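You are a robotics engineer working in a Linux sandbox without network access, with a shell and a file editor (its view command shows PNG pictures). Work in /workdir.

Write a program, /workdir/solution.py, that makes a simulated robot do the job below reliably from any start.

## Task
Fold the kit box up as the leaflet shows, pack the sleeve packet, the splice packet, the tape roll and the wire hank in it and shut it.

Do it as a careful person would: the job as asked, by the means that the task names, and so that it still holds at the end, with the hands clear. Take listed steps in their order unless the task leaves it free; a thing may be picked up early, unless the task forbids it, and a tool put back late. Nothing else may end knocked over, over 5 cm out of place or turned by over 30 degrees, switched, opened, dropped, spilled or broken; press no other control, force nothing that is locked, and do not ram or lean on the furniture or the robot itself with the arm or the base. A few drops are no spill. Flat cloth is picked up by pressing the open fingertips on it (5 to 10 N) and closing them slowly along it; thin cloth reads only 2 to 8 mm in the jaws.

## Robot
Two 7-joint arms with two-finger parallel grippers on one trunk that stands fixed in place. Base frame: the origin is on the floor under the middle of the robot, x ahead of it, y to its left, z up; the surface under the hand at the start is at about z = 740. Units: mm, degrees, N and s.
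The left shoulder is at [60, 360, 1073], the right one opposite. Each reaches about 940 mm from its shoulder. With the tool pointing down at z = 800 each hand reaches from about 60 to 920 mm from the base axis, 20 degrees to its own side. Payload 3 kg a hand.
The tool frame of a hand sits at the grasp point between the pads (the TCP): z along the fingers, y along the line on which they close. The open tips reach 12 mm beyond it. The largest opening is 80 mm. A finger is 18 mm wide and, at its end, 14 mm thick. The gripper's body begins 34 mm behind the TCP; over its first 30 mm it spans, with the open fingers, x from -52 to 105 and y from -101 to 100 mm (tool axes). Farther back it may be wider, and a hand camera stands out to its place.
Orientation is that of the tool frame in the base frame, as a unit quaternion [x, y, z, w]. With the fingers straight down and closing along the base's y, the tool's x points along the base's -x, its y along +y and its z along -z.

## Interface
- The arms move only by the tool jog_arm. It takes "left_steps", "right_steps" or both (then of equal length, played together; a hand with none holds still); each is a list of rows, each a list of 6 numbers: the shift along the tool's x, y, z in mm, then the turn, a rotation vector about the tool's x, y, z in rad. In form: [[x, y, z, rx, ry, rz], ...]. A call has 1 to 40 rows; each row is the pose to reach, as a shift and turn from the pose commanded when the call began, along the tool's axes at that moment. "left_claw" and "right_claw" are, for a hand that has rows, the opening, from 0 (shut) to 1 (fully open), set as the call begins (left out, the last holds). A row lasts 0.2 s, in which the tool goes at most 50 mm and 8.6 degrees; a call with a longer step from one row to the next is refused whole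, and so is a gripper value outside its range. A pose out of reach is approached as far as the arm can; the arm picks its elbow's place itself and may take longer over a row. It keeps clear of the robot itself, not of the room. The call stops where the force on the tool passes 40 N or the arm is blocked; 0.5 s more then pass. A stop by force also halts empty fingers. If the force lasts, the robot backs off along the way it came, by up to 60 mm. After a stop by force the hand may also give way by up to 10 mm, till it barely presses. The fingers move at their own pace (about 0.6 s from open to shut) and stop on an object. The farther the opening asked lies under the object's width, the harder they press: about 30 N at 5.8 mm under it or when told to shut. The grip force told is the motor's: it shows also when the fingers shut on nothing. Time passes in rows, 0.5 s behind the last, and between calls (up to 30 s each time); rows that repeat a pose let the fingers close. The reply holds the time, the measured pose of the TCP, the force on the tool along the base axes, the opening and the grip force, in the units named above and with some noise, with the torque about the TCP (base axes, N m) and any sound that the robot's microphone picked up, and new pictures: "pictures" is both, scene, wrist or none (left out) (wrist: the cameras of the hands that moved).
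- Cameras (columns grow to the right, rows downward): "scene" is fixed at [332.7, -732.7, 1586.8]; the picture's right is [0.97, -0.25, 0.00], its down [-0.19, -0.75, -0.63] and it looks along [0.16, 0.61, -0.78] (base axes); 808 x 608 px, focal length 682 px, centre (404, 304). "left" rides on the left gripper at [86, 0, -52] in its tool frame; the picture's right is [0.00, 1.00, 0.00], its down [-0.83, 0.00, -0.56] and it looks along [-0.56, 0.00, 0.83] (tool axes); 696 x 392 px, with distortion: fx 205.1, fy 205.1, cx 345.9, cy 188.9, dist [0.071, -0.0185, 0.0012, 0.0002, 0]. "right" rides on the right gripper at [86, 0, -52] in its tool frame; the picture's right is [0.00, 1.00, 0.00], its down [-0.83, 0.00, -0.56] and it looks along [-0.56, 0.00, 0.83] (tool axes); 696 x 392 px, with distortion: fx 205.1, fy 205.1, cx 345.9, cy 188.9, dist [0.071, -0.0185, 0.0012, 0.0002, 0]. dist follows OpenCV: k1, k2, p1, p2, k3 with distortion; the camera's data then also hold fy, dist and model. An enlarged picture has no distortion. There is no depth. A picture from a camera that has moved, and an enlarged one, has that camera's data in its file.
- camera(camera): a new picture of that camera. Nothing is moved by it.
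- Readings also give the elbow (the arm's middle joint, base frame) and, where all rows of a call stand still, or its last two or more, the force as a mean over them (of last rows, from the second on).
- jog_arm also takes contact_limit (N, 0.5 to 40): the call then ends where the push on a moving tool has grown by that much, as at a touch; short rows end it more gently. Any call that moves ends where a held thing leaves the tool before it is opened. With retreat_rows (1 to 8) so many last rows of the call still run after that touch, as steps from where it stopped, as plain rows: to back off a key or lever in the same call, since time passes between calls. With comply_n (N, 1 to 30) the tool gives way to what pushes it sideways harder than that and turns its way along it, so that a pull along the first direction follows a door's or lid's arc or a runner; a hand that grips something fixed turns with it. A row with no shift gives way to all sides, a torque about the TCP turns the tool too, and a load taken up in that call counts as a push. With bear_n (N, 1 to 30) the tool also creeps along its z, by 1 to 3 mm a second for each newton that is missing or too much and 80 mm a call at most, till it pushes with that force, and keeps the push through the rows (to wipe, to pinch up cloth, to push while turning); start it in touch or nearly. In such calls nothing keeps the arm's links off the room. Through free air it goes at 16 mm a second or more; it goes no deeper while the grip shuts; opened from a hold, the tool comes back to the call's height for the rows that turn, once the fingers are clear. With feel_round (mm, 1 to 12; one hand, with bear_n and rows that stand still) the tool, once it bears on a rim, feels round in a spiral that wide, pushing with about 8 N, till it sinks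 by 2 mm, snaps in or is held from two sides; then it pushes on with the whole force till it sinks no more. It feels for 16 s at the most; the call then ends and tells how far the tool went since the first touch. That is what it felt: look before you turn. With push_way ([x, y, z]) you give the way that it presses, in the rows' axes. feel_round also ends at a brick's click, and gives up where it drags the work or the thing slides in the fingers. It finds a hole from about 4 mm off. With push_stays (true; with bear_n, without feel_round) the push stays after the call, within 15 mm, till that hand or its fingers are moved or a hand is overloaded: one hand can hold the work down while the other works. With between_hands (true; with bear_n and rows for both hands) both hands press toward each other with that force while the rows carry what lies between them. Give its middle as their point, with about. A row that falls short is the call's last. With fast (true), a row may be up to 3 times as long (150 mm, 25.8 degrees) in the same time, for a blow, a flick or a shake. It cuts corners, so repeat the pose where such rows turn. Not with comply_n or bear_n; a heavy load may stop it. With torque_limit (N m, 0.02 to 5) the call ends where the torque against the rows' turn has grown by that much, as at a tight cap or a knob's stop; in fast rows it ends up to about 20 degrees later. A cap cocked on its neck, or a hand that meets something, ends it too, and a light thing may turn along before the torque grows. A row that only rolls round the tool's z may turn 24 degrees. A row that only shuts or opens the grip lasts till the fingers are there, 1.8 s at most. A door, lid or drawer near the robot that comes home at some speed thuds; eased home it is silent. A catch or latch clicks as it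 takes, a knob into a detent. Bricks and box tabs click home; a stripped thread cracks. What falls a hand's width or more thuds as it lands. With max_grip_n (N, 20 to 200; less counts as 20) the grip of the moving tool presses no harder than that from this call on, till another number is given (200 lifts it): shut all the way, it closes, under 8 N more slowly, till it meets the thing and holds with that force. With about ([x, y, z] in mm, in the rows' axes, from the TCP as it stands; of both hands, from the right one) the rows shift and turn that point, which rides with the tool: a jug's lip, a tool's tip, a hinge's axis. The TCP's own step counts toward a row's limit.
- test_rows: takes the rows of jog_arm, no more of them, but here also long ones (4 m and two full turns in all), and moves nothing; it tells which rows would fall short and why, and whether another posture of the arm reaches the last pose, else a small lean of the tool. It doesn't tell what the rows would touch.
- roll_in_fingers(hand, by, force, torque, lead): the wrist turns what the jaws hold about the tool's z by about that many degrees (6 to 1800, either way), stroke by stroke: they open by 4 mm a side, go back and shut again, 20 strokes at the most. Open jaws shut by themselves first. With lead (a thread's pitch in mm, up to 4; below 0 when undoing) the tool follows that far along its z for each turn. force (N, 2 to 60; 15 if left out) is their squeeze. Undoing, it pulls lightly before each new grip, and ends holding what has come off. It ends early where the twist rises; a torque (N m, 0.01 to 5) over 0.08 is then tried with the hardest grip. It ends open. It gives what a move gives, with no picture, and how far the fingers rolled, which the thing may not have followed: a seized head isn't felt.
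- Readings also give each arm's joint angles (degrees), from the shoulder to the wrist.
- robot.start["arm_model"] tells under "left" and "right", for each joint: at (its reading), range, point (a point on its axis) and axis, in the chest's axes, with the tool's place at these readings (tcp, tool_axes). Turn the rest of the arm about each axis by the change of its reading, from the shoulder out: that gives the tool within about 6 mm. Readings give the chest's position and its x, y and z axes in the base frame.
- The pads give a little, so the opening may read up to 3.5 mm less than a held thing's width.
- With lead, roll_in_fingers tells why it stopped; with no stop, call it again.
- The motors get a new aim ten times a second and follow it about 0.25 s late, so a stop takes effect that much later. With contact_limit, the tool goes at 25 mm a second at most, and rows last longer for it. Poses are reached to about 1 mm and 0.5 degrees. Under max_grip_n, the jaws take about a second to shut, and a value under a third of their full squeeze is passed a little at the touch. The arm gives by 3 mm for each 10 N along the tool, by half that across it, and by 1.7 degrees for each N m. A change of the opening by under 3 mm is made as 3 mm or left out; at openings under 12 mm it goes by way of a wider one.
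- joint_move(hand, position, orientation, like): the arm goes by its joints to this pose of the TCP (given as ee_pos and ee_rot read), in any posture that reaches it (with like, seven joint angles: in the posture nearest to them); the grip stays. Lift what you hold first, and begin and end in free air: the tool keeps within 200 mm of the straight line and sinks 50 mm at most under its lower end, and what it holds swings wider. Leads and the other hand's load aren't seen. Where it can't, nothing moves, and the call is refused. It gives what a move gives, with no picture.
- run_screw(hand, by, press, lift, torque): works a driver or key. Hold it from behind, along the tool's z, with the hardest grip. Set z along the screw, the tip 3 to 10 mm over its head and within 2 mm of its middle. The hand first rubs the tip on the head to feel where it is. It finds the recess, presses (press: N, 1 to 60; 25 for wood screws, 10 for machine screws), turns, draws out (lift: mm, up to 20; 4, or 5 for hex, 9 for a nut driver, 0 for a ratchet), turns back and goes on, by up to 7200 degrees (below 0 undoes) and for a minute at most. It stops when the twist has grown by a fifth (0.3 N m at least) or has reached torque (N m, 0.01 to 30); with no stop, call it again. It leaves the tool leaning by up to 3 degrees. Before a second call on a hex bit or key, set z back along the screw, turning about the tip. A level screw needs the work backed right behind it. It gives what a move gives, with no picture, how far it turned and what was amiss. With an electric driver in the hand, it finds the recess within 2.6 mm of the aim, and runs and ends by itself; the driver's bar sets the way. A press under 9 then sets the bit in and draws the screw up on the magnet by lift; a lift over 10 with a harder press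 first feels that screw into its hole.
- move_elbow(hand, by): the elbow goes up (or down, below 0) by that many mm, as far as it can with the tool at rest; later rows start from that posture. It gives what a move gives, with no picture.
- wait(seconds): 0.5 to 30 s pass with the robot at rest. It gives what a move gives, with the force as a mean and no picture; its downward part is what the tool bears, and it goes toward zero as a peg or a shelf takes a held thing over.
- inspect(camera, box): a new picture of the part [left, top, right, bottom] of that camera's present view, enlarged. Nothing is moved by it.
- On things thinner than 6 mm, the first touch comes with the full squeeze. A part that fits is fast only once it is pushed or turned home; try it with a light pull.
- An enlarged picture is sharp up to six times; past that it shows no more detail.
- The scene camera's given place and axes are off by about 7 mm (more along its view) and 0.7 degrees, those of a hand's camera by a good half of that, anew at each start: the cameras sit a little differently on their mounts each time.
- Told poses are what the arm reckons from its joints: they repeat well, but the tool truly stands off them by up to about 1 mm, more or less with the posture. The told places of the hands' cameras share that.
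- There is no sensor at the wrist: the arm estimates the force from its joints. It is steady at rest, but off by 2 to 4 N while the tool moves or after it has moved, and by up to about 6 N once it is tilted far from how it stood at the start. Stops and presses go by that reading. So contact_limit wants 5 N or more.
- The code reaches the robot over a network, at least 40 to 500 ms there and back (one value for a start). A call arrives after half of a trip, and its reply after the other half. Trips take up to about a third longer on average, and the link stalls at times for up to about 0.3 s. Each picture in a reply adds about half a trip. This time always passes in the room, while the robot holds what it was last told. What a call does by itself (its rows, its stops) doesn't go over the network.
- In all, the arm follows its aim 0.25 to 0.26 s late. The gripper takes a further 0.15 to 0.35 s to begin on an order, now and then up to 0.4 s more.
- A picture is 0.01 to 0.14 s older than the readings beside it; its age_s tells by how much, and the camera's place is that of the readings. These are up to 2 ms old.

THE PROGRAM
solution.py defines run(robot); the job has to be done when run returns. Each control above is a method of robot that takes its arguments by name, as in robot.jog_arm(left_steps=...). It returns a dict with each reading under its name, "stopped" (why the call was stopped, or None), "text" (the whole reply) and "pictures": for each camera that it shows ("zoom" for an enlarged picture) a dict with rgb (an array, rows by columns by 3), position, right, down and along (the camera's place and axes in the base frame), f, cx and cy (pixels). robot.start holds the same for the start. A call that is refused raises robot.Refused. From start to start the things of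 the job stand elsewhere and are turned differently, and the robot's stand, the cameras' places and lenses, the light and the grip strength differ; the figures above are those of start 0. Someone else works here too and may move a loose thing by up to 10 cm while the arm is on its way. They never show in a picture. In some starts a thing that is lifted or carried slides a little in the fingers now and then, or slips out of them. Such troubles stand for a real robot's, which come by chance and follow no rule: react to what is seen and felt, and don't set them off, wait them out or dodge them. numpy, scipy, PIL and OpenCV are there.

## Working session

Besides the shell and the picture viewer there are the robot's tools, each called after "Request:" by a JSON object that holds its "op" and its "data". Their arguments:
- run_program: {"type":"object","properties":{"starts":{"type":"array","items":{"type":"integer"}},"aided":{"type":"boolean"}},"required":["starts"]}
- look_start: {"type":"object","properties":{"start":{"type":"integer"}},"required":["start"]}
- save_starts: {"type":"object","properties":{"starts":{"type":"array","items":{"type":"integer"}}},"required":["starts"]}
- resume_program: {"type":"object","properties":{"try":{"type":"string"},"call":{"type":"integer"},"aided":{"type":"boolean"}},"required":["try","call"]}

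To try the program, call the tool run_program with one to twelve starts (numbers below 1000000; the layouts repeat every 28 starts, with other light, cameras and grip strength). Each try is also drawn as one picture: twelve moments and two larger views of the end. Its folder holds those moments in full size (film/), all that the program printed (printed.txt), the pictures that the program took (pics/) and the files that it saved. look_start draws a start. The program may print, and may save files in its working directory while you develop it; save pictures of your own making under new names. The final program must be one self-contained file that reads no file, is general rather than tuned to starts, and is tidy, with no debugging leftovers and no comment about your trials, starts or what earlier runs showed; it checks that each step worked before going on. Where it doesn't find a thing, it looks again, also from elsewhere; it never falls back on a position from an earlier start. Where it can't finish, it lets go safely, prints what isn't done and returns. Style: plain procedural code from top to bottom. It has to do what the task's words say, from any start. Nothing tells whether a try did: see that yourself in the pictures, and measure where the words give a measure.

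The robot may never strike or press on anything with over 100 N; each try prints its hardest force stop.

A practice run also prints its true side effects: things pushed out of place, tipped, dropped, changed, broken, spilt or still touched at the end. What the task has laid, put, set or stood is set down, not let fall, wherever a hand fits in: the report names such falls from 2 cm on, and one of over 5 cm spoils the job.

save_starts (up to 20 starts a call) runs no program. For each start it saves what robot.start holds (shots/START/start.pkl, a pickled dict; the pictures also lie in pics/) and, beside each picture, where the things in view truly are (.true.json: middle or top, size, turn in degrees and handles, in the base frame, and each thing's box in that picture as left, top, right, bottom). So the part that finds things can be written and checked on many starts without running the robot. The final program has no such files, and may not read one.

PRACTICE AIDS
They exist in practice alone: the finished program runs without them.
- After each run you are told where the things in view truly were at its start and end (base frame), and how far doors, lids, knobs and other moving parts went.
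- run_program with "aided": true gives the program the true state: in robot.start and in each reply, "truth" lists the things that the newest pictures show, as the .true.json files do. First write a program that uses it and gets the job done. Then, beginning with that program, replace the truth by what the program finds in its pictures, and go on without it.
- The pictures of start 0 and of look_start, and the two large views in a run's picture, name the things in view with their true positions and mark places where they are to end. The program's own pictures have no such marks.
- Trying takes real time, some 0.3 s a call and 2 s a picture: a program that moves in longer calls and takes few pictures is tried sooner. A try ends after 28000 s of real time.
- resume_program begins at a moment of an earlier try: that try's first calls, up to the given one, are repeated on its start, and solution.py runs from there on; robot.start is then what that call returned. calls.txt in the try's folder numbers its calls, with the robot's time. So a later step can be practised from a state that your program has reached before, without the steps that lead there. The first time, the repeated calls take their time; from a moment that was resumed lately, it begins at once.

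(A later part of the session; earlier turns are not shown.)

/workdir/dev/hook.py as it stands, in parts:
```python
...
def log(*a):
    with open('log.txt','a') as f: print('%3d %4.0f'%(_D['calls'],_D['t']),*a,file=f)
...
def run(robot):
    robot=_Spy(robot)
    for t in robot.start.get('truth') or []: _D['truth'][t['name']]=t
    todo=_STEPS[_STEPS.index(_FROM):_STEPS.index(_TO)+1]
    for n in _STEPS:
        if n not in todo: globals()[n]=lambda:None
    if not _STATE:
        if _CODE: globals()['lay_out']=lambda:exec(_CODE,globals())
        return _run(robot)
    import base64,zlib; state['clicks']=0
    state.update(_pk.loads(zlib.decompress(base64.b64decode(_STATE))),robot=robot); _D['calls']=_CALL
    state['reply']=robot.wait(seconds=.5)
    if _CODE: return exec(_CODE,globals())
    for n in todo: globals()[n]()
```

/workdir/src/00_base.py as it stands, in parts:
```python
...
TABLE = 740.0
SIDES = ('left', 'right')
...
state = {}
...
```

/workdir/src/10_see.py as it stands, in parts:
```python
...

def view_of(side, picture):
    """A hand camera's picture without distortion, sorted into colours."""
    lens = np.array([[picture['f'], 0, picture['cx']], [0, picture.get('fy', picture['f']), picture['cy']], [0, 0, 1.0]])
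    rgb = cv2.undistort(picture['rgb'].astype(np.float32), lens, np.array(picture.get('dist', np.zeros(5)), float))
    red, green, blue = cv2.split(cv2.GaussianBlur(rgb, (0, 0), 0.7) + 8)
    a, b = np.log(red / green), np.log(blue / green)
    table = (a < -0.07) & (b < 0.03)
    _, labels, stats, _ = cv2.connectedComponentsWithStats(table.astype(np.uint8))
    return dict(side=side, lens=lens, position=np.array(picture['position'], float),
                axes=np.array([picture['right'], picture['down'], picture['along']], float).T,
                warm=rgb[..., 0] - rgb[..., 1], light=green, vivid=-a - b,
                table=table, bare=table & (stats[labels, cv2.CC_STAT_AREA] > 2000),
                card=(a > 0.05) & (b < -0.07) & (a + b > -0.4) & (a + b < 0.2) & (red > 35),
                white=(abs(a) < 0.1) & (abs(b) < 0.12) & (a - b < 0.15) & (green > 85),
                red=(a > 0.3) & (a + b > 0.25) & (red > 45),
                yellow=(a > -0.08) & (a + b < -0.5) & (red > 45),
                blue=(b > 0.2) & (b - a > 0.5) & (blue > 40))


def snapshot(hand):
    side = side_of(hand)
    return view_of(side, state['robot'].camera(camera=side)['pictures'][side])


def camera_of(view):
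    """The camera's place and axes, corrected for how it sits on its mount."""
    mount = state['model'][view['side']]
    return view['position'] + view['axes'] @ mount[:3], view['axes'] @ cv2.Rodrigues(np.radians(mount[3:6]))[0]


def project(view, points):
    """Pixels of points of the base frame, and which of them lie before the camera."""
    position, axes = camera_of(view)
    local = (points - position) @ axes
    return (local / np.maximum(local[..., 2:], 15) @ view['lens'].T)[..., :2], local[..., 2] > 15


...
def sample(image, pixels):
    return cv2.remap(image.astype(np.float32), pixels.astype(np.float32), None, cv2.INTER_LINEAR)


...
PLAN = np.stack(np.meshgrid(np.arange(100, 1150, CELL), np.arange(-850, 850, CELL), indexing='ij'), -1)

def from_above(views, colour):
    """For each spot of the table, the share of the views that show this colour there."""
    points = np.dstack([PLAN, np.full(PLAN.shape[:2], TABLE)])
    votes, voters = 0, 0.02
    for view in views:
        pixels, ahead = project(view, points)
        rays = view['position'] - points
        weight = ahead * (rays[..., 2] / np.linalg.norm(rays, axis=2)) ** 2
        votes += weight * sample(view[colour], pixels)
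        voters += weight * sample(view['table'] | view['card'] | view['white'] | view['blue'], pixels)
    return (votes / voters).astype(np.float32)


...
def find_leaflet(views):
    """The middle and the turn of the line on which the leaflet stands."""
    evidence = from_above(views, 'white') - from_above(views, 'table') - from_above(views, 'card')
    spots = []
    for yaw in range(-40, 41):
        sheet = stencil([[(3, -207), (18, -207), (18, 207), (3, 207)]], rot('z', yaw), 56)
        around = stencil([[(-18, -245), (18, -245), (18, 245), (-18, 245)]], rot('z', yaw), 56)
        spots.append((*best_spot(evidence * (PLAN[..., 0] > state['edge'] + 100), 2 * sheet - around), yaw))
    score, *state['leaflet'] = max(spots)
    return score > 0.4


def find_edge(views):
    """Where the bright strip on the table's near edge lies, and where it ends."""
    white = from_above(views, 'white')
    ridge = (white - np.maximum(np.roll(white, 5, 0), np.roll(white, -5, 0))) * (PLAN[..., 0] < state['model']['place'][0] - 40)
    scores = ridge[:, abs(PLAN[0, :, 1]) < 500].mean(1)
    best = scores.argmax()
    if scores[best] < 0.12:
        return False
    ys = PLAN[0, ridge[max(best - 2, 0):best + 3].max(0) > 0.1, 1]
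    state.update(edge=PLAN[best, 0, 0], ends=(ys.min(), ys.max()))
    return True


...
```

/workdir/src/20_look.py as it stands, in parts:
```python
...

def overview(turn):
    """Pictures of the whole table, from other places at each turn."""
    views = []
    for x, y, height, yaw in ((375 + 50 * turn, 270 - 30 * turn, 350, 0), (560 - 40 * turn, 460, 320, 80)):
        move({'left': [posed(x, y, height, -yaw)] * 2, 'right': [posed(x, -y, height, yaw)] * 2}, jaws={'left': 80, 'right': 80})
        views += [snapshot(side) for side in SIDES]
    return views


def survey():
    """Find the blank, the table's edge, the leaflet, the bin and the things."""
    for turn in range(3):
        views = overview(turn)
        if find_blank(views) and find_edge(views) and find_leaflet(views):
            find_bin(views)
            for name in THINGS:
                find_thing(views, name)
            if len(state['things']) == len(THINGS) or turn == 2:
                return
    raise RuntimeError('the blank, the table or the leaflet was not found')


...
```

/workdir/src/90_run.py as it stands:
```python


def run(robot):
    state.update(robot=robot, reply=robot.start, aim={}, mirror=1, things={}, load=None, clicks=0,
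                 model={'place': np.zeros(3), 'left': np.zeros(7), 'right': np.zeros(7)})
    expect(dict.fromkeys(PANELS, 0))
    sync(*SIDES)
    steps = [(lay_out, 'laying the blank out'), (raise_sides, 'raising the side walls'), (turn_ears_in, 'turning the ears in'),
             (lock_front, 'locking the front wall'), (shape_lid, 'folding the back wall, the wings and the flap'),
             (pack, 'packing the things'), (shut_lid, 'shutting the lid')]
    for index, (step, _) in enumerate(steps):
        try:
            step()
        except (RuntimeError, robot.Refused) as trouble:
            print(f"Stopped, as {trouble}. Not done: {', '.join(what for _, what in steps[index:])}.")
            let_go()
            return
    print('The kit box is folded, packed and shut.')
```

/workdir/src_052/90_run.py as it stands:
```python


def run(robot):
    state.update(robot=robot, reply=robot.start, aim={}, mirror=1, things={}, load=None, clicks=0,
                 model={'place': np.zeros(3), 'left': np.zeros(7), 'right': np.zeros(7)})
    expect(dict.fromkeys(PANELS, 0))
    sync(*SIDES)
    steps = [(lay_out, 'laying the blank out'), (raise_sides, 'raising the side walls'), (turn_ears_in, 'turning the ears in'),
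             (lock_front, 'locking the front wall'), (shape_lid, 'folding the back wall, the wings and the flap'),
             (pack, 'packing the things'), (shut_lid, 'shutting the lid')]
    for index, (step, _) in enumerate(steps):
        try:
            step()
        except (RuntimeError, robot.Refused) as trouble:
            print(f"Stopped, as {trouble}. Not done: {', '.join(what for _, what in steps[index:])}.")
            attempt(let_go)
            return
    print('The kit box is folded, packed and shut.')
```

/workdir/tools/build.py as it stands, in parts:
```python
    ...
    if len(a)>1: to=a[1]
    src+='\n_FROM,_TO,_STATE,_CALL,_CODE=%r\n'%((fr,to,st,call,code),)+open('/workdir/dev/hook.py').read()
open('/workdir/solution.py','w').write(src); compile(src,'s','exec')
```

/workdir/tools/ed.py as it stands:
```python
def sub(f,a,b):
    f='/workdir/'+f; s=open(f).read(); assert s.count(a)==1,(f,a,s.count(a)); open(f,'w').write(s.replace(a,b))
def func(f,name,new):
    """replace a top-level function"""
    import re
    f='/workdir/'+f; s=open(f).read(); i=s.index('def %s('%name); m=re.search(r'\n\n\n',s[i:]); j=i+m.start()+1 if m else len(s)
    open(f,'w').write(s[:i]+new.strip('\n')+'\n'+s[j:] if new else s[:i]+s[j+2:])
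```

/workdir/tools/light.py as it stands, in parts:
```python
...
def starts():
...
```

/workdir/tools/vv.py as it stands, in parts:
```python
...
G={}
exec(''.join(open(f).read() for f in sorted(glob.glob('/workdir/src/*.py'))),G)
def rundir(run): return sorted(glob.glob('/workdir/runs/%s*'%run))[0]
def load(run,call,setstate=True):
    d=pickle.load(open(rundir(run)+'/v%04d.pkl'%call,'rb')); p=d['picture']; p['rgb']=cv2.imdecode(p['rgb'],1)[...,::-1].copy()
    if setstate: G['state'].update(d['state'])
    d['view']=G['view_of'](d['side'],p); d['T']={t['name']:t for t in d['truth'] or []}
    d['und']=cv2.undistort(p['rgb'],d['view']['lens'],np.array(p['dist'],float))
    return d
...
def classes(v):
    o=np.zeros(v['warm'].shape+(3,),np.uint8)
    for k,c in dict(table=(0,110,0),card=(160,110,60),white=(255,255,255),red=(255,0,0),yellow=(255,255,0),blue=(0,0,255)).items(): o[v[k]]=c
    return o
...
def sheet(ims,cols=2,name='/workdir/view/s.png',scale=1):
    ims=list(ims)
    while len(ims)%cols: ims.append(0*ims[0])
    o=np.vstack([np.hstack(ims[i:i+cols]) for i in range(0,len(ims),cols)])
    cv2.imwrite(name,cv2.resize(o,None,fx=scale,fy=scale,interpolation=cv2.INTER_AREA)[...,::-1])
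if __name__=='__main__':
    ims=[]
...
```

```bash
cd /workdir/tools && cat > e.py <<'E'
from ed import *
func('src/10_see.py','view_of','''
def view_of(side, picture):
    """A hand camera's picture without distortion, sorted into colours."""
    lens = np.array([[picture['f'], 0, picture['cx']], [0, picture.get('fy', picture['f']), picture['cy']], [0, 0, 1.0]])
    rgb = cv2.undistort(picture['rgb'].astype(np.float32), lens, np.array(picture.get('dist', np.zeros(5)), float))
    red, green, blue = cv2.split(cv2.GaussianBlur(rgb, (0, 0), 0.7) + 8)
    cast = state['cast'][side]
    a, b = np.log(red / green) - cast[0], np.log(blue / green) - cast[1]
    glaring = red > 252
    table = (a < -0.07) & (b < 0.03) & ~glaring & (green > 9)
    _, labels, stats, _ = cv2.connectedComponentsWithStats(table.astype(np.uint8))
    return dict(side=side, picture=picture, lens=lens, position=np.array(picture['position'], float),
                axes=np.array([picture['right'], picture['down'], picture['along']], float).T,
                hue=np.dstack([a, b]), warm=rgb[..., 0] * np.exp(-cast[0]) - rgb[..., 1], light=green, vivid=-a - b,
                table=table, bare=table & (stats[labels, cv2.CC_STAT_AREA] > 2000),
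                card=((a > 0.05) | glaring) & (b < -0.07) & (a + b > -0.4) & (a + b < 0.2) & (red > 35),
                white=((abs(a) < 0.1) | glaring & (green > 252)) & (abs(b) < 0.12) & (a - b < 0.15 + glaring) & (green > 85),
                red=(a > 0.3) & (a + b > 0.25) & (red > 45),
                yellow=(a > -0.08) & (a + b < -0.5) & (red > 45),
                blue=(b > 0.2) & (b - a > 0.5) & (blue > 40))


def balance(view):
    """Learn a camera's colour cast from the green table and the brown card before the robot."""
    spots = np.array([[(x, y, TABLE) for x in range(400, 760, 10) for y in range(-450, 450, 10)]])
    a, b = sample(view['hue'], project(view, spots)[0])[0].T
    off = np.array([np.percentile(a, (20, 90)).mean() + 0.07, np.percentile(b, 40) + 0.23])
    state['cast'][view['side']] = state['cast'][view['side']] + off - off.clip(-0.04, 0.04)
''')
sub('src/20_look.py','''        views = overview(turn)
        if find_blank''','''        views = overview(turn)
        for view in views[:2]:
            balance(view)
        views = [view_of(view['side'], view['picture']) for view in views]
        if find_blank''')
sub('src/90_run.py',"clicks=0,\n","clicks=0,\n                 cast=dict.fromkeys(SIDES, np.zeros(2)),\n")
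sub('tools/vv.py',"def rundir","G['state']['cast']={'left':np.zeros(2),'right':np.zeros(2)}\ndef rundir")
sub('dev/hook.py',"state['clicks']=0\n","state['clicks']=0; state['cast']=dict.fromkeys(SIDES,np.zeros(2))\n")
E
python e.py && cat > sv.py <<'E'
"""replay survey on saved overviews, with made-up casts and exposures"""
from vv import *
import time
np.set_printoptions(precision=2,suppress=True,linewidth=150)
def replay(run,gains=((1,1,1),(1,1,1)),cs=(2,3,5,6)):
    D=[load(run,c) for c in cs]; T={}
    for d in D:
        T.update(d['T']); d['picture']['rgb']=np.clip(d['picture']['rgb']*np.array(gains[d['side']=='right']),0,255).astype(np.uint8)
    S=G['state']; S.update(cast={'left':np.zeros(2),'right':np.zeros(2)},things={},mirror=1); n=[0]
    def overview(t):
        n[0]+=1
        if t: raise KeyError
        return [G['view_of'](d['side'],d['picture']) for d in D]
    G['overview']=overview
    try: G['survey'](); r='ok'
    except KeyError: r='AGAIN'
    t=T['kit box']
    print(run,gains,r,S['cast']['left'],S['cast']['right'],(np.array([*t['centre'][:2],G['wrap'](t['yaw'],180)])-S['model']['place']).round(),S.get('edge'),np.round(S.get('leaflet',[])),{k[:3]:int(np.linalg.norm(T[k]['centre'][:2]-p[:2])) for k,p in S['things'].items()})
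    for k in('edge','leaflet'): S.pop(k,0)
    return D
if __name__=='__main__':
    for run in '055_start12 055_start3 051_start10 054_start19 060_start31 060_start33 060_start41 062_start37 062_start48 062_start50 062_start61'.split():
        for g in eval(sys.argv[1]): replay(run,g)
    replay('062_start61',cs=(19,20,22,23))
E
time python sv.py "[((1,1,1),(1,1,1)),((.8,1,1),(1.2,1,.9)),((1.35,)*3,)*2]"
```

```text
055_start12 ((1, 1, 1), (1, 1, 1)) ok [-0.02  0.  ] [-0.01  0.03] [1. 2. 0.] 255.0 [675. 115.  -7.] {'tap': 4, 'spl': 4, 'sle': 1, 'wir': 3}
055_start12 ((0.8, 1, 1), (1.2, 1, 0.9)) ok [-0.23  0.  ] [0.07 0.  ] [1. 2. 0.] 255.0 [670. 115.  -8.] {'tap': 4, 'spl': 4, 'sle': 1, 'wir': 3}
055_start12 ((1.35, 1.35, 1.35), (1.35, 1.35, 1.35)) ok [-0.04  0.  ] [-0.02  0.03] [1. 2. 0.] 255.0 [675. 115.  -7.] {'tap': 4, 'spl': 4, 'sle': 0, 'wir': 3}
055_start3 ((1, 1, 1), (1, 1, 1)) ok [-0.  0.] [0. 0.] [-2.  3.  0.] 405.0 [ 865. -160.    5.] {'tap': 6, 'spl': 8, 'sle': 8, 'wir': 6}
055_start3 ((0.8, 1, 1), (1.2, 1, 0.9)) ok [-0.22  0.  ] [ 0.13 -0.02] [-2.  3.  0.] 405.0 [1100.  370.    0.] {'tap': 6, 'spl': 8, 'sle': 8, 'wir': 6}
055_start3 ((1.35, 1.35, 1.35), (1.35, 1.35, 1.35)) ok [-0.06  0.  ] [0. 0.] [-2.  3.  0.] 405.0 [ 865. -160.    5.] {'tap': 6, 'spl': 8, 'sle': 7, 'wir': 5}
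051_start10 ((1, 1, 1), (1, 1, 1)) ok [0. 0.] [0. 0.] [-2. -4.  0.] 400.0 [805. -40.   0.] {'tap': 9, 'spl': 9, 'sle': 9, 'wir': 11}
051_start10 ((0.8, 1, 1), (1.2, 1, 0.9)) ok [-0.17  0.  ] [ 0.16 -0.1 ] [-2. -5.  1.] 400.0 [1100.  405.    0.] {'tap': 9, 'spl': 9, 'sle': 9, 'wir': 11}
051_start10 ((1.35, 1.35, 1.35), (1.35, 1.35, 1.35)) ok [-0.01 -0.  ] [0. 0.] [-3. -5.  0.] 400.0 [805. -40.   0.] {'tap': 9, 'spl': 9, 'sle': 9, 'wir': 11}
054_start19 ((1, 1, 1), (1, 1, 1)) ok [ 0.   -0.06] [ 0.   -0.04] [ 4. -3. -0.] 400.0 [850. -55.   9.] {'tap': 0, 'spl': 5, 'sle': 8, 'wir': 1}
054_start19 ((0.8, 1, 1), (1.2, 1, 0.9)) ok [-0.15 -0.06] [ 0.14 -0.14] [ 4. -3. -0.] 400.0 [850. -55.   9.] {'tap': 0, 'spl': 5, 'sle': 8, 'wir': 0}
054_start19 ((1.35, 1.35, 1.35), (1.35, 1.35, 1.35)) ok [ 0.   -0.07] [ 0.   -0.05] [ 4. -3. -0.] 400.0 [850. -55.   9.] {'tap': 0, 'spl': 5, 'sle': 8, 'wir': 1}
060_start31 ((1, 1, 1), (1, 1, 1)) ok [0. 0.] [0. 0.] [ 3. 10.  0.] 400.0 [ 855. -165.    4.] {'tap': 5, 'spl': 5, 'sle': 5, 'wir': 5}
060_start31 ((0.8, 1, 1), (1.2, 1, 0.9)) ok [-0.18  0.  ] [ 0.15 -0.05] [3. 9. 0.] 400.0 [1095.  370.    0.] {'tap': 4, 'spl': 5, 'sle': 5, 'wir': 5}
060_start31 ((1.35, 1.35, 1.35), (1.35, 1.35, 1.35)) ok [0. 0.] [0. 0.] [3. 9. 0.] 400.0 [ 855. -170.    5.] {'tap': 4, 'spl': 5, 'sle': 5, 'wir': 5}
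060_start33 ((1, 1, 1), (1, 1, 1)) ok [ 0. -0.] [0. 0.] [-1. -1. -0.] 405.0 [ 775. -100.   -8.] {'tap': 1, 'spl': 3, 'sle': 3, 'wir': 6}
060_start33 ((0.8, 1, 1), (1.2, 1, 0.9)) ok [-0.19 -0.  ] [ 0.15 -0.1 ] [-1. -1. -0.] 405.0 [ 775. -100.   -8.] {'tap': 1, 'spl': 3, 'sle': 3, 'wir': 6}
060_start33 ((1.35, 1.35, 1.35), (1.35, 1.35, 1.35)) ok [ 0.   -0.01] [ 0. -0.] [-1. -1. -0.] 410.0 [780. -85.  -8.] {'tap': 1, 'spl': 3, 'sle': 3, 'wir': 6}
060_start41 ((1, 1, 1), (1, 1, 1)) ok [-0.04  0.  ] [-0.02  0.  ] [-1. -2.  0.] 255.0 [675.  30.  13.] {'tap': 3, 'spl': 5, 'sle': 2, 'wir': 2}
060_start41 ((0.8, 1, 1), (1.2, 1, 0.9)) AGAIN [-0.25  0.  ] [ 0.07 -0.03] [-1. -2.  0.] 255.0 [935. 450.   0.] {'tap': 3, 'spl': 5, 'sle': 5}
060_start41 ((1.35, 1.35, 1.35), (1.35, 1.35, 1.35)) ok [-0.06  0.  ] [-0.05  0.  ] [-2. -2.  0.] 255.0 [675.  30.  13.] {'tap': 3, 'spl': 4, 'sle': 2, 'wir': 2}
062_start37 ((1, 1, 1), (1, 1, 1)) ok [0. 0.] [0. 0.] [ 0. -4.  0.] 355.0 [ 795. -105.   -5.] {'tap': 4, 'spl': 8, 'sle': 4, 'wir': 6}
062_start37 ((0.8, 1, 1), (1.2, 1, 0.9)) ok [-0.17  0.  ] [ 0.13 -0.06] [ 0. -4.  0.] 355.0 [795. -95.  -5.] {'tap': 4, 'spl': 6, 'sle': 3, 'wir': 1}
062_start37 ((1.35, 1.35, 1.35), (1.35, 1.35, 1.35)) ok [0. 0.] [0. 0.] [ 0. -5.  0.] 355.0 [ 795. -105.   -5.] {'tap': 4, 'spl': 6, 'sle': 4, 'wir': 5}
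062_start48 ((1, 1, 1), (1, 1, 1)) ok [-0.02  0.  ] [-0.01  0.  ] [4. 8. 0.] 450.0 [870. -65.   2.] {'tap': 4, 'spl': 6, 'sle': 8, 'wir': 6}
062_start48 ((0.8, 1, 1), (1.2, 1, 0.9)) ok [-0.23  0.  ] [ 0.08 -0.03] [4. 8. 0.] 450.0 [1130.  395.    0.] {'tap': 4, 'spl': 7, 'sle': 5, 'wir': 6}
062_start48 ((1.35, 1.35, 1.35), (1.35, 1.35, 1.35)) ok [-0.04  0.  ] [-0.01  0.  ] [4. 8. 0.] 450.0 [870. -70.   3.] {'tap': 4, 'spl': 5, 'sle': 8, 'wir': 6}
062_start50 ((1, 1, 1), (1, 1, 1)) AGAIN [-0.02  0.  ] [0. 0.] [-3.  0. -1.] 455.0 [880.   5.   9.] {'tap': 5, 'spl': 5, 'sle': 5}
062_start50 ((0.8, 1, 1), (1.2, 1, 0.9)) AGAIN [-0.23  0.  ] [ 0.12 -0.03] [-3.  0. -1.] 455.0 [880.  -5.   9.] {'tap': 5, 'spl': 6, 'sle': 5}
062_start50 ((1.35, 1.35, 1.35), (1.35, 1.35, 1.35)) AGAIN [-0.05  0.  ] [-0.  0.] [-3.  0. -1.] 455.0 [880.   0.   9.] {'tap': 5, 'spl': 3, 'sle': 5}
062_start61 ((1, 1, 1), (1, 1, 1)) ok [-0.02  0.  ] [0. 0.] [ 1.  3. -0.] 405.0 [ 780. -100.   -8.] {'tap': 7, 'spl': 4, 'sle': 5, 'wir': 11}
062_start61 ((0.8, 1, 1), (1.2, 1, 0.9)) ok [-0.24  0.  ] [ 0.07 -0.1 ] [-8.  8.  2.] 405.0 [ 775. -105.   -7.] {'tap': 7, 'spl': 8, 'sle': 8, 'wir': 11}
062_start61 ((1.35, 1.35, 1.35), (1.35, 1.35, 1.35)) AGAIN [0.   0.18] [0.   0.11] [ 2.  4. -0.] 405.0 [1145. -605.    0.] {'spl': 8, 'sle': 6}
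062_start61 ((1, 1, 1), (1, 1, 1)) ok [-0.02  0.  ] [0. 0.] [ 0.  3. -0.] 405.0 [ 780. -110.   -8.] {'tap': 7, 'spl': 4, 'sle': 6, 'wir': 10}
real	0m45.290s
user	0m45.719s
sys	0m1.860s
```

```bash
cd /workdir/tools && cat > e.py <<'E'
from ed import *
sub('src/10_see.py',"white=((abs(a) < 0.1) | glaring & (green > 252)) & (abs(b) < 0.12) & (a - b < 0.15 + glaring) & (green > 85),","white=(abs(a) < 0.1) & (abs(b) < 0.12) & (a - b < 0.15) & (green > 85) | (green > 240) & (blue > 230),")
sub('src/10_see.py',"& ~glaring & (green > 9)","& (green > 9) & (green < 255)")
sub('src/10_see.py',"evidence * (PLAN[..., 0] > state['edge'] + 100)","evidence * (abs(PLAN[..., 0] - state['edge'] - 350) < 260)")
E
python e.py; time python sv.py "[((.8,1,1),(1.2,1,.9)),((1.1,1,.85),(.9,1,1.15))]" | cut -c1-170; python - <<'E'
from vv import *
ims=[]
for c in (2,3):
    d=load('062_start50',c); ims+=[d['und'],classes(d['view'])]
import light
S=G['state']
for n,side,v,im,T in light.starts():
    if n==149 and side=='left':
        G['balance'](v); print(S['cast']); ims+=[im,classes(G['view_of'](side,v['picture']))]; break
sheet(ims)
E
```

```text
055_start12 ((0.8, 1, 1), (1.2, 1, 0.9)) ok [-0.23  0.  ] [0.07 0.  ] [1. 2. 0.] 255.0 [670. 115.  -8.] {'tap': 4, 'spl': 4, 'sle': 1, 'wir': 3}
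055_start12 ((1.1, 1, 0.85), (0.9, 1, 1.15)) ok [ 0.   -0.08] [-0.12  0.16] [1. 2. 0.] 255.0 [860. 600.   0.] {'tap': 4, 'spl': 4, 'sle': 1, 'wir': 1}
055_start3 ((0.8, 1, 1), (1.2, 1, 0.9)) ok [-0.22  0.  ] [ 0.13 -0.02] [-2.  3.  0.] 405.0 [1010.  435.    0.] {'tap': 6, 'spl': 8, 'sle': 8, 'wir': 6}
055_start3 ((1.1, 1, 0.85), (0.9, 1, 1.15)) ok [ 0.   -0.08] [-0.06  0.13] [-2.  3.  0.] 405.0 [ 865. -155.    5.] {'tap': 6, 'spl': 8, 'sle': 7, 'wir': 6}
051_start10 ((0.8, 1, 1), (1.2, 1, 0.9)) ok [-0.17  0.  ] [ 0.16 -0.1 ] [-1. -5.  1.] 400.0 [1005.  530.    0.] {'tap': 9, 'spl': 9, 'sle': 9, 'wir': 11}
051_start10 ((1.1, 1, 0.85), (0.9, 1, 1.15)) ok [ 0.04 -0.15] [-0.03  0.06] [-5. -3.  0.] 400.0 [810. -45.   0.] {'tap': 10, 'spl': 7, 'sle': 9, 'wir': 11}
054_start19 ((0.8, 1, 1), (1.2, 1, 0.9)) ok [-0.15 -0.06] [ 0.14 -0.14] [ 4. -3. -0.] 400.0 [850. -55.   9.] {'tap': 0, 'spl': 5, 'sle': 8, 'wir': 0}
054_start19 ((1.1, 1, 0.85), (0.9, 1, 1.15)) ok [ 0.05 -0.21] [-0.04  0.  ] [ 4. -3. -0.] 400.0 [850. -50.   9.] {'tap': 0, 'spl': 5, 'sle': 8, 'wir': 1}
060_start31 ((0.8, 1, 1), (1.2, 1, 0.9)) ok [-0.18  0.  ] [ 0.15 -0.05] [3. 9. 0.] 400.0 [1005.  415.    0.] {'tap': 4, 'spl': 5, 'sle': 5, 'wir': 5}
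060_start31 ((1.1, 1, 0.85), (0.9, 1, 1.15)) ok [ 0.04 -0.1 ] [-0.04  0.11] [ 3. 10.  0.] 400.0 [ 855. -170.    5.] {'tap': 4, 'spl': 5, 'sle': 6, 'wir': 5}
060_start33 ((0.8, 1, 1), (1.2, 1, 0.9)) ok [-0.19 -0.  ] [ 0.15 -0.1 ] [-1. -1. -0.] 405.0 [ 775. -100.   -8.] {'tap': 1, 'spl': 3, 'sle': 3, 'wir': 6}
060_start33 ((1.1, 1, 0.85), (0.9, 1, 1.15)) ok [ 0.02 -0.15] [-0.04  0.05] [-1. -1. -0.] 410.0 [780. -90.  -8.] {'tap': 2, 'spl': 3, 'sle': 3, 'wir': 6}
060_start41 ((0.8, 1, 1), (1.2, 1, 0.9)) AGAIN [-0.25  0.  ] [ 0.07 -0.03] [-1. -2.  0.] 255.0 [670.  35.  12.] {'tap': 3, 'spl': 5, 'sle': 5}
060_start41 ((1.1, 1, 0.85), (0.9, 1, 1.15)) AGAIN [ 0.   -0.11] [-0.12  0.12] [-1. -2.  0.] 255.0 [680.  40.  12.] {'tap': 3, 'spl': 4, 'sle': 2}
062_start37 ((0.8, 1, 1), (1.2, 1, 0.9)) ok [-0.17  0.  ] [ 0.13 -0.06] [ 0. -4.  0.] 355.0 [795. -95.  -5.] {'tap': 4, 'spl': 6, 'sle': 3, 'wir': 1}
062_start37 ((1.1, 1, 0.85), (0.9, 1, 1.15)) ok [ 0.05 -0.14] [-0.06  0.09] [ 0. -4.  0.] 355.0 [ 800. -100.   -5.] {'tap': 4, 'spl': 7, 'sle': 4, 'wir': 5}
062_start48 ((0.8, 1, 1), (1.2, 1, 0.9)) ok [-0.23  0.  ] [ 0.08 -0.03] [4. 8. 0.] 450.0 [1055.  400.    0.] {'tap': 4, 'spl': 7, 'sle': 5, 'wir': 6}
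062_start48 ((1.1, 1, 0.85), (0.9, 1, 1.15)) ok [ 0.   -0.09] [-0.11  0.12] [4. 8. 0.] 450.0 [875. -60.   0.] {'tap': 4, 'spl': 6, 'sle': 8, 'wir': 6}
062_start50 ((0.8, 1, 1), (1.2, 1, 0.9)) AGAIN [-0.23  0.  ] [ 0.12 -0.03] [-3.  0. -1.] 455.0 [880.  -5.   9.] {'tap': 5, 'spl': 6, 'sle': 5}
062_start50 ((1.1, 1, 0.85), (0.9, 1, 1.15)) AGAIN [ 0.  -0.1] [-0.08  0.13] [-3.  1. -1.] 460.0 [1065.  600.    0.] {'tap': 5, 'spl': 5, 'sle': 5}
062_start61 ((0.8, 1, 1), (1.2, 1, 0.9)) ok [-0.24  0.  ] [ 0.07 -0.1 ] [-5.  8.  2.] 405.0 [ 775. -105.   -7.] {'tap': 7, 'spl': 8, 'sle': 8, 'wir': 11}
062_start61 ((1.1, 1, 0.85), (0.9, 1, 1.15)) ok [ 0.   -0.12] [-0.05  0.06] [ 2.  3. -0.] 405.0 [785. -95.  -8.] {'tap': 8, 'spl': 4, 'sle': 5, 'wir': 11}
062_start61 ((1, 1, 1), (1, 1, 1)) ok [-0.02  0.  ] [0. 0.] [ 1.  3. -0.] 405.0 [ 780. -110.   -8.] {'tap': 7, 'spl': 4, 'sle': 6, 'wir': 10}
{'left': array([-0.08082521,  0.10576216]), 'right': array([0., 0.])}
real	0m31.779s
user	0m32.476s
sys	0m0.966s
```

View /workdir/view/s.png

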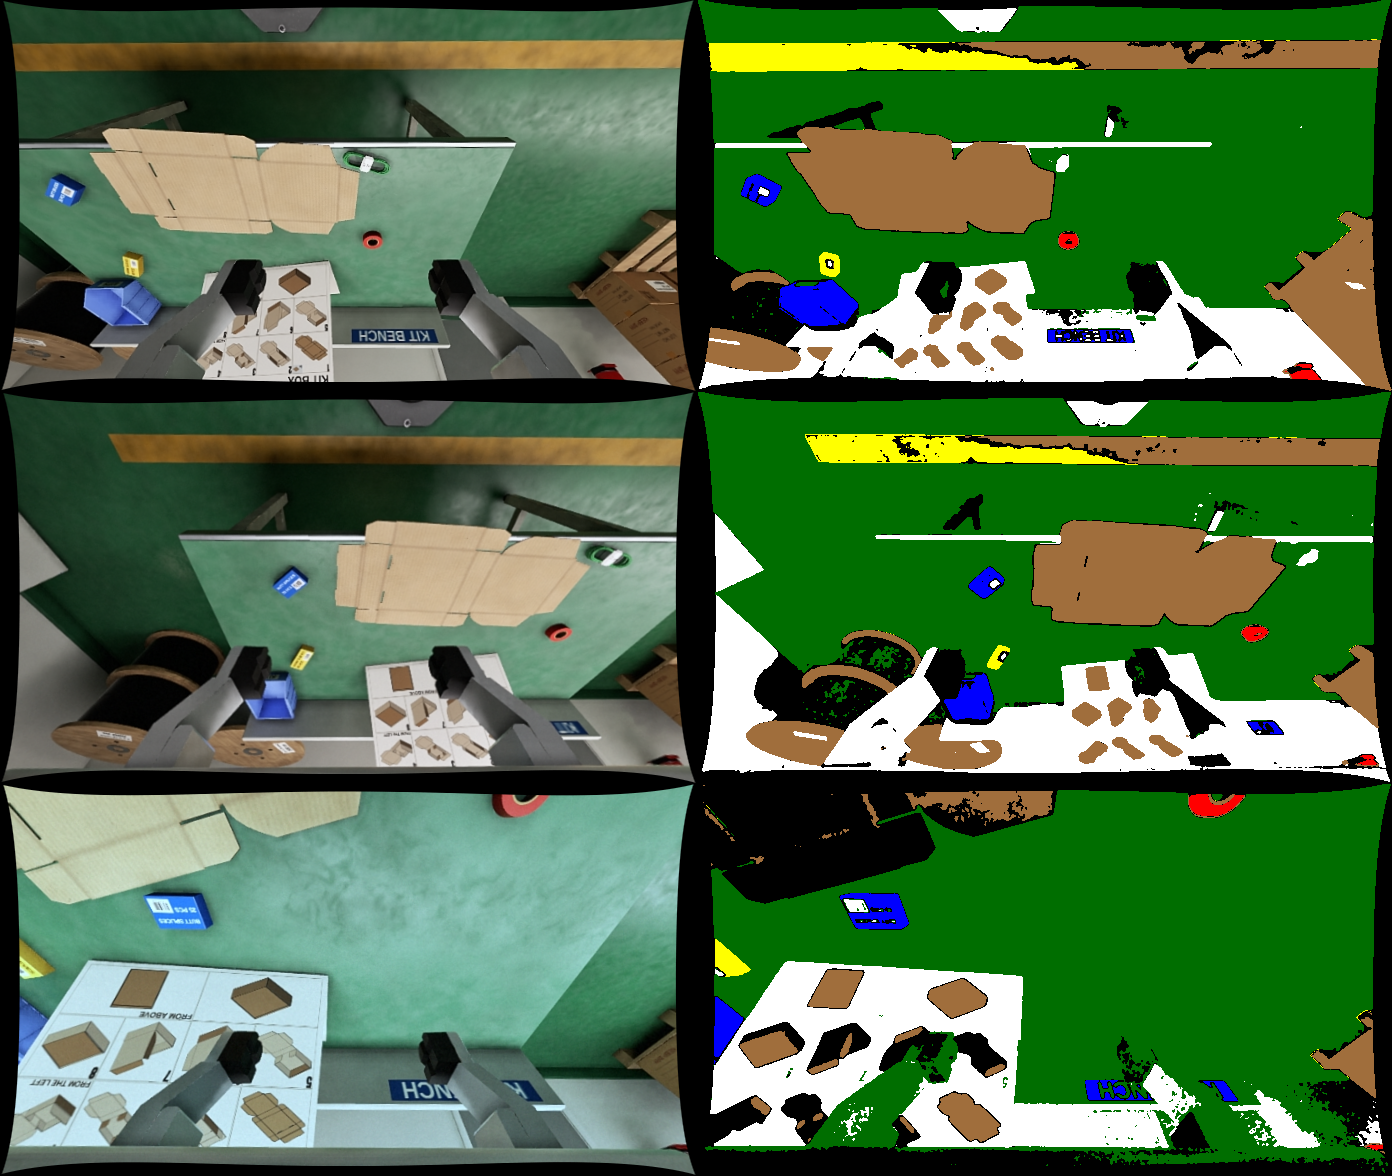

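```bash
cd /workdir/tools && cat > c2.py <<'E'
from light import *
R=[]
def ab(px): m=np.median(px,0)+8.; return np.log(m[0]/m[1]),np.log(m[2]/m[1]),m[1]
for n,side,v,im,T in starts():
    j=json.load(open('/workdir/shots/%d/pics/000_%s.true.json'%(n,side))); L=[t for t in (j if isinstance(j,list) else j['things']) if 'leaflet' in t['name']]
    if not L: continue
    if not R: print(L[0])
    l,t,r,b=[int(x) for x in L[0]['box']]; raw=v['picture']['rgb'][max(t,0):min(b,330),max(l,0):r].reshape(-1,3).astype(float)
    if len(raw)<3000: continue
    k=raw.min(1); raw=raw[k>=np.percentile(k,80)]
    sh=G['shadow'](v,G['panel_frames']()); ok=np.zeros(sh.shape,bool); ok[20:235,20:-20]=1
    m=(cv2.erode(sh,np.ones((11,11)))>0)&ok; ring=G['grown'](sh,25)&~G['grown'](sh,13)&ok
    R.append((n,side=='left',*ab(im[m]),*ab(im[ring]),*ab(raw)))
R=np.array(R); np.save('/tmp/R2.npy',R); print(len(R))
np.set_printoptions(precision=3,suppress=True,linewidth=150)
ca,cb,cg,ta,tb,tg,sa,sb,sg=R[:,2:].T
P=lambda x:np.percentile(x,[0,1,5,50,95,99,100])
ma=(ca+ta)/2+.05; mb=cb+.25
for k,x in dict(sa=sa,sb=sb,d=sa-sb,sg=sg,sa_=sa-ma,sb_=sb-mb,d_=sa-ma-sb+mb,ca_=ca-ma,ta_=ta-ma,sa2=sa-ma*.6,sb2=sb-mb*.6,d2=sa-sb-.6*(ma-mb)).items(): print(k,P(x))
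print(R[np.argsort(sb-sa)[:6]])
E
python c2.py; rm c2.py
```

```text
{'name': 'leaflet', 'centre': [842.0, -48.0, 873.0], 'size': [420.0, 193.0, 265.0], 'yaw': -82.0, 'tilt': 0, 'foot_top_z': [740.0, 1005.0], 'box': [-8, 198, 299, 364]}
34
sa [-0.028 -0.02  -0.005  0.043  0.073  0.086  0.091]
sb [-0.101 -0.095 -0.083 -0.041  0.     0.     0.   ]
d [-0.028 -0.02   0.005  0.079  0.148  0.178  0.192]
sg [155.   161.6  183.45 215.5  244.85 254.01 255.  ]
sa_ [-0.025 -0.025 -0.021  0.02   0.064  0.078  0.08 ]
sb_ [-0.059 -0.056 -0.048 -0.006  0.023  0.03   0.031]
d_ [-0.034 -0.031 -0.023  0.019  0.089  0.114  0.122]
ca_ [0.114 0.116 0.12  0.175 0.215 0.231 0.238]
ta_ [-0.338 -0.331 -0.315 -0.275 -0.22  -0.216 -0.214]
sa2 [-0.018 -0.018 -0.005  0.027  0.052  0.059  0.062]
sb2 [-0.05  -0.047 -0.042 -0.021 -0.004 -0.003 -0.003]
d2 [-0.014 -0.013  0.003  0.048  0.085  0.098  0.104]
[[153.      0.      0.243  -0.348 153.     -0.128  -0.228 142.      0.091  -0.101 188.   ]
 [  2.      0.      0.255  -0.343 148.     -0.199  -0.229 122.      0.072  -0.077 228.   ]
 [  2.      1.      0.24   -0.334 155.     -0.276  -0.288 112.      0.071  -0.076 218.   ]
 [  0.      1.      0.236  -0.347 150.     -0.251  -0.285 117.      0.063  -0.083 200.   ]
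 [120.      0.      0.251  -0.325 144.     -0.161  -0.201 121.      0.075  -0.07  192.   ]
 [  0.      0.      0.232  -0.35  149.     -0.181  -0.246 133.      0.058  -0.083 200.   ]]
```

```bash
cd /workdir/tools && cat > e.py <<'E'
from ed import *
func('src/10_see.py','balance','''
def balance(view):
    """Learn a camera's colour cast from the green table and the brown card before the robot."""
    pixels, _ = project(view, np.array([[(x, y, TABLE) for x in range(400, 760, 10) for y in range(-450, 450, 10)]]))
    a, b = sample(view['hue'], pixels)[sample(view['light'], pixels) > 20].T
    state['cast'][view['side']] += [np.percentile(a, (20, 90)).mean() + 0.07, np.percentile(b, 40) + 0.24]
''')
sub('src/90_run.py',"cast=dict.fromkeys(SIDES, np.zeros(2))","cast={side: np.zeros(2) for side in SIDES}")
sub('src/10_see.py',"evidence * (abs(PLAN[..., 0] - state['edge'] - 350) < 260)","evidence * (PLAN[..., 0] > state['edge'] + 100)")
E
python e.py; cat > c2.py <<'E'
from sv import *
for run in '055_start12 055_start3 051_start10 054_start19 060_start31 060_start33 060_start41 062_start37 062_start48 062_start50 062_start61'.split():
  for g in [((1,1,1),)*2,((.8,1,1),(1.12,1,.9))]:
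    D=replay(run,g); V=[G['view_of'](d['side'],d['picture']) for d in D]; fa=G['from_above']; S=G['state']
    ev=fa(V,'white')-fa(V,'table')-fa(V,'card'); G['find_edge'](V); T={}; [T.update(d['T']) for d in D]; o=[]
    for yaw in (round(T['leaflet']['yaw']+90),0):
        rot=G['rot']; sheet_=G['stencil']([[(3,-207),(18,-207),(18,207),(3,207)]],rot('z',yaw),56); ar=G['stencil']([[(-18,-245),(18,-245),(18,245),(-18,245)]],rot('z',yaw),56); p=2*sheet_-ar
        sc=cv2.filter2D(ev,-1,p,borderType=cv2.BORDER_CONSTANT)/abs(p).sum(); x=G['PLAN'][:,0,0]-S['edge']; m=sc.max(1)*((x>100)&(x<550) if not o else x>550); o.append((round(float(m.max()),2),int(x[m.argmax()])))
    print('    ',o)
E
python c2.py | cut -c1-165 | sed 's/((.*)) //'; rm c2.py
```

```text
055_start12 ok [-0.06  0.05] [-0.06  0.08] [1. 2. 0.] 255.0 [675. 115.  -7.] {'tap': 4, 'spl': 4, 'sle': 1, 'wir': 3}Traceback (most recent call last):
  File "/workdir/tools/c2.py", line 6, in <module>
    for yaw in (round(T['leaflet']['yaw']+90),0):
                      ~^^^^^^^^^^^
KeyError: 'leaflet'
```

```bash
cd /workdir/tools && sed -i "s/    for k in('edge','leaflet'): S.pop(k,0)//; s/S=G\['state'\]; S.update/S=G['state']; S.pop('edge',0); S.pop('leaflet',0); S.update/" sv.py; cat > c2.py <<'E'
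from sv import *
for run in '055_start12 055_start3 051_start10 054_start19 060_start31 060_start33 060_start41 062_start37 062_start48 062_start50 062_start61'.split():
  for g in [((1,1,1),)*2,((.8,1,1),(1.12,1,.9))]:
    D=replay(run,g); V=[G['view_of'](d['side'],d['picture']) for d in D]; fa=G['from_above']; S=G['state']
    if g[0][0]==1: Y=S['leaflet'][2]
    ev=fa(V,'white')-fa(V,'table')-fa(V,'card'); G['find_edge'](V); o=[]
    for yaw in (Y,0):
        rot=G['rot']; sheet_=G['stencil']([[(3,-207),(18,-207),(18,207),(3,207)]],rot('z',yaw),56); ar=G['stencil']([[(-18,-245),(18,-245),(18,245),(-18,245)]],rot('z',yaw),56); p=2*sheet_-ar
        sc=cv2.filter2D(ev,-1,p,borderType=cv2.BORDER_CONSTANT)/abs(p).sum(); x=G['PLAN'][:,0,0]-S['edge']; m=sc.max(1)*((x>100)&(x<550) if not o else x>550); o.append((round(float(m.max()),2),int(x[m.argmax()])))
    print('    ',o)
E
python c2.py | sed 's/((.*)) //'| cut -c1-135; rm c2.py
```

```text
055_start12 ok [-0.06  0.05] [-0.06  0.08] [1. 2. 0.] 255.0 [675. 115.  -7.] {'tap': 4, 'spl': 4, 'sle': 1, 'wir': 3}
     [(0.62, 420), (0.53, 690)]
055_start12 ok [-0.27  0.05] [ 0.05 -0.02] [1. 2. 0.] 255.0 [675. 115.  -7.] {'tap': 4, 'spl': 4, 'sle': 1, 'wir': 3}
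     [(0.63, 420), (0.5, 690)]
055_start3 ok [-0.04  0.05] [0.   0.05] [-2.  3.  0.] 405.0 [ 865. -160.    5.] {'tap': 6, 'spl': 8, 'sle': 7, 'wir': 6}
     [(0.74, 460), (0.44, 700)]
055_start3 ok [-0.26  0.05] [ 0.11 -0.05] [-2.  3.  0.] 405.0 [ 865. -160.    5.] {'tap': 6, 'spl': 8, 'sle': 7, 'wir': 4}
     [(0.74, 460), (0.47, 695)]
051_start10 ok [-0.   -0.03] [ 0.03 -0.02] [-3. -4.  0.] 400.0 [800. -40.   0.] {'tap': 9, 'spl': 9, 'sle': 9, 'wir': 11}
     [(0.69, 400), (0.51, 695)]
051_start10 ok [-0.21 -0.03] [ 0.13 -0.13] [-1. -4.  1.] 400.0 [800. -40.   0.] {'tap': 9, 'spl': 9, 'sle': 9, 'wir': 11}
     [(0.69, 400), (0.47, 695)]
054_start19 ok [ 0.01 -0.09] [ 0.02 -0.07] [ 4. -3. -0.] 400.0 [845. -40.   9.] {'tap': 0, 'spl': 5, 'sle': 8, 'wir': 0}
     [(0.83, 445), (0.64, 685)]
054_start19 ok [-0.19 -0.09] [ 0.11 -0.17] [ 4. -3. -0.] 400.0 [845. -40.   9.] {'tap': 0, 'spl': 5, 'sle': 8, 'wir': 0}
     [(0.83, 445), (0.64, 685)]
060_start31 ok [-0.01  0.02] [0.02 0.03] [ 3. 10.  0.] 400.0 [ 855. -165.    5.] {'tap': 5, 'spl': 5, 'sle': 5, 'wir': 5}
     [(0.7, 455), (0.47, 690)]
060_start31 ok [-0.22  0.02] [ 0.13 -0.08] [ 3. 10.  0.] 400.0 [ 855. -170.    5.] {'tap': 4, 'spl': 5, 'sle': 5, 'wir': 5}
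     [(0.66, 455), (0.44, 695)]
060_start33 ok [-0.02 -0.03] [ 0.02 -0.03] [-1. -1. -0.] 410.0 [775. -95.  -8.] {'tap': 1, 'spl': 3, 'sle': 3, 'wir': 6}
     [(0.82, 365), (0.59, 670)]
060_start33 ok [-0.23 -0.03] [ 0.12 -0.13] [-1. -1. -0.] 405.0 [775. -95.  -8.] {'tap': 1, 'spl': 3, 'sle': 3, 'wir': 4}
     [(0.82, 370), (0.59, 670)]
060_start41 ok [-0.08  0.02] [-0.06  0.04] [-1. -2.  0.] 255.0 [675.  20.  12.] {'tap': 3, 'spl': 5, 'sle': 2, 'wir': 2}
     [(0.53, 420), (0.37, 675)]
060_start41 AGAIN [-0.29  0.02] [ 0.04 -0.06] [-1. -2.  0.] 255.0 [675.  20.  12.] {'tap': 3, 'spl': 5, 'sle': 2}
     [(0.54, 420), (0.36, 770)]
062_start37 ok [-0.   -0.02] [0.   0.01] [ 0. -4.  0.] 355.0 [ 795. -100.   -5.] {'tap': 4, 'spl': 7, 'sle': 4, 'wir': 6}
     [(0.77, 440), (0.52, 695)]
062_start37 ok [-0.21 -0.02] [ 0.11 -0.09] [ 0. -4.  0.] 355.0 [ 795. -100.   -5.] {'tap': 4, 'spl': 7, 'sle': 4, 'wir': 5}
     [(0.76, 440), (0.5, 695)]
062_start48 ok [-0.06  0.03] [-0.05  0.04] [4. 8. 0.] 450.0 [870. -60.   0.] {'tap': 4, 'spl': 6, 'sle': 8, 'wir': 6}
     [(0.44, 420), (0.38, 680)]
062_start48 ok [-0.27  0.03] [ 0.06 -0.06] [4. 8. 0.] 450.0 [865. -60.   0.] {'tap': 4, 'spl': 6, 'sle': 8, 'wir': 6}
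     [(0.46, 415), (0.37, 680)]
062_start50 AGAIN [-0.07  0.02] [-0.01  0.05] [-3.  0. -1.] 460.0 [880.   5.   9.] {'tap': 5, 'spl': 6, 'sle': 5}
     [(0.71, 420), (0.4, 685)]
062_start50 AGAIN [-0.28  0.02] [ 0.09 -0.06] [-3.  1. -1.] 460.0 [880.   5.   9.] {'tap': 5, 'spl': 6, 'sle': 5}
     [(0.68, 420), (0.4, 685)]
062_start61 ok [-0.06  0.  ] [ 0.01 -0.02] [ 1.  3. -0.] 405.0 [ 780. -100.   -8.] {'tap': 8, 'spl': 4, 'sle': 5, 'wir': 11}
     [(0.71, 375), (0.43, 680)]
062_start61 ok [-0.28  0.  ] [ 0.07 -0.13] [ 2.  5. -0.] 405.0 [ 780. -100.   -8.] {'tap': 8, 'spl': 8, 'sle': 4, 'wir': 11}
     [(0.74, 375), (0.44, 680)]
```

```bash
cd /workdir/tools; cat > c2.py <<'E'
from sv import *
ims=[]
for run in '062_start48 060_start41'.split():
    D=replay(run); V=[G['view_of'](d['side'],d['picture']) for d in D]; fa=G['from_above']; S=G['state']
    ev=fa(V,'white')-fa(V,'table')-fa(V,'card')
    e=cv2.resize(np.dstack([(ev.clip(-1,1)*127+128).astype(np.uint8)]*3),(696,392))
    ims+=[D[1]['und'],classes(V[1]),classes(V[0]),e]
sheet(ims,scale=.85)
E
python c2.py | cut -c1-50; rm c2.py
```

```text
062_start48 ((1, 1, 1), (1, 1, 1)) ok [-0.06  0.03
060_start41 ((1, 1, 1), (1, 1, 1)) ok [-0.08  0.02
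```

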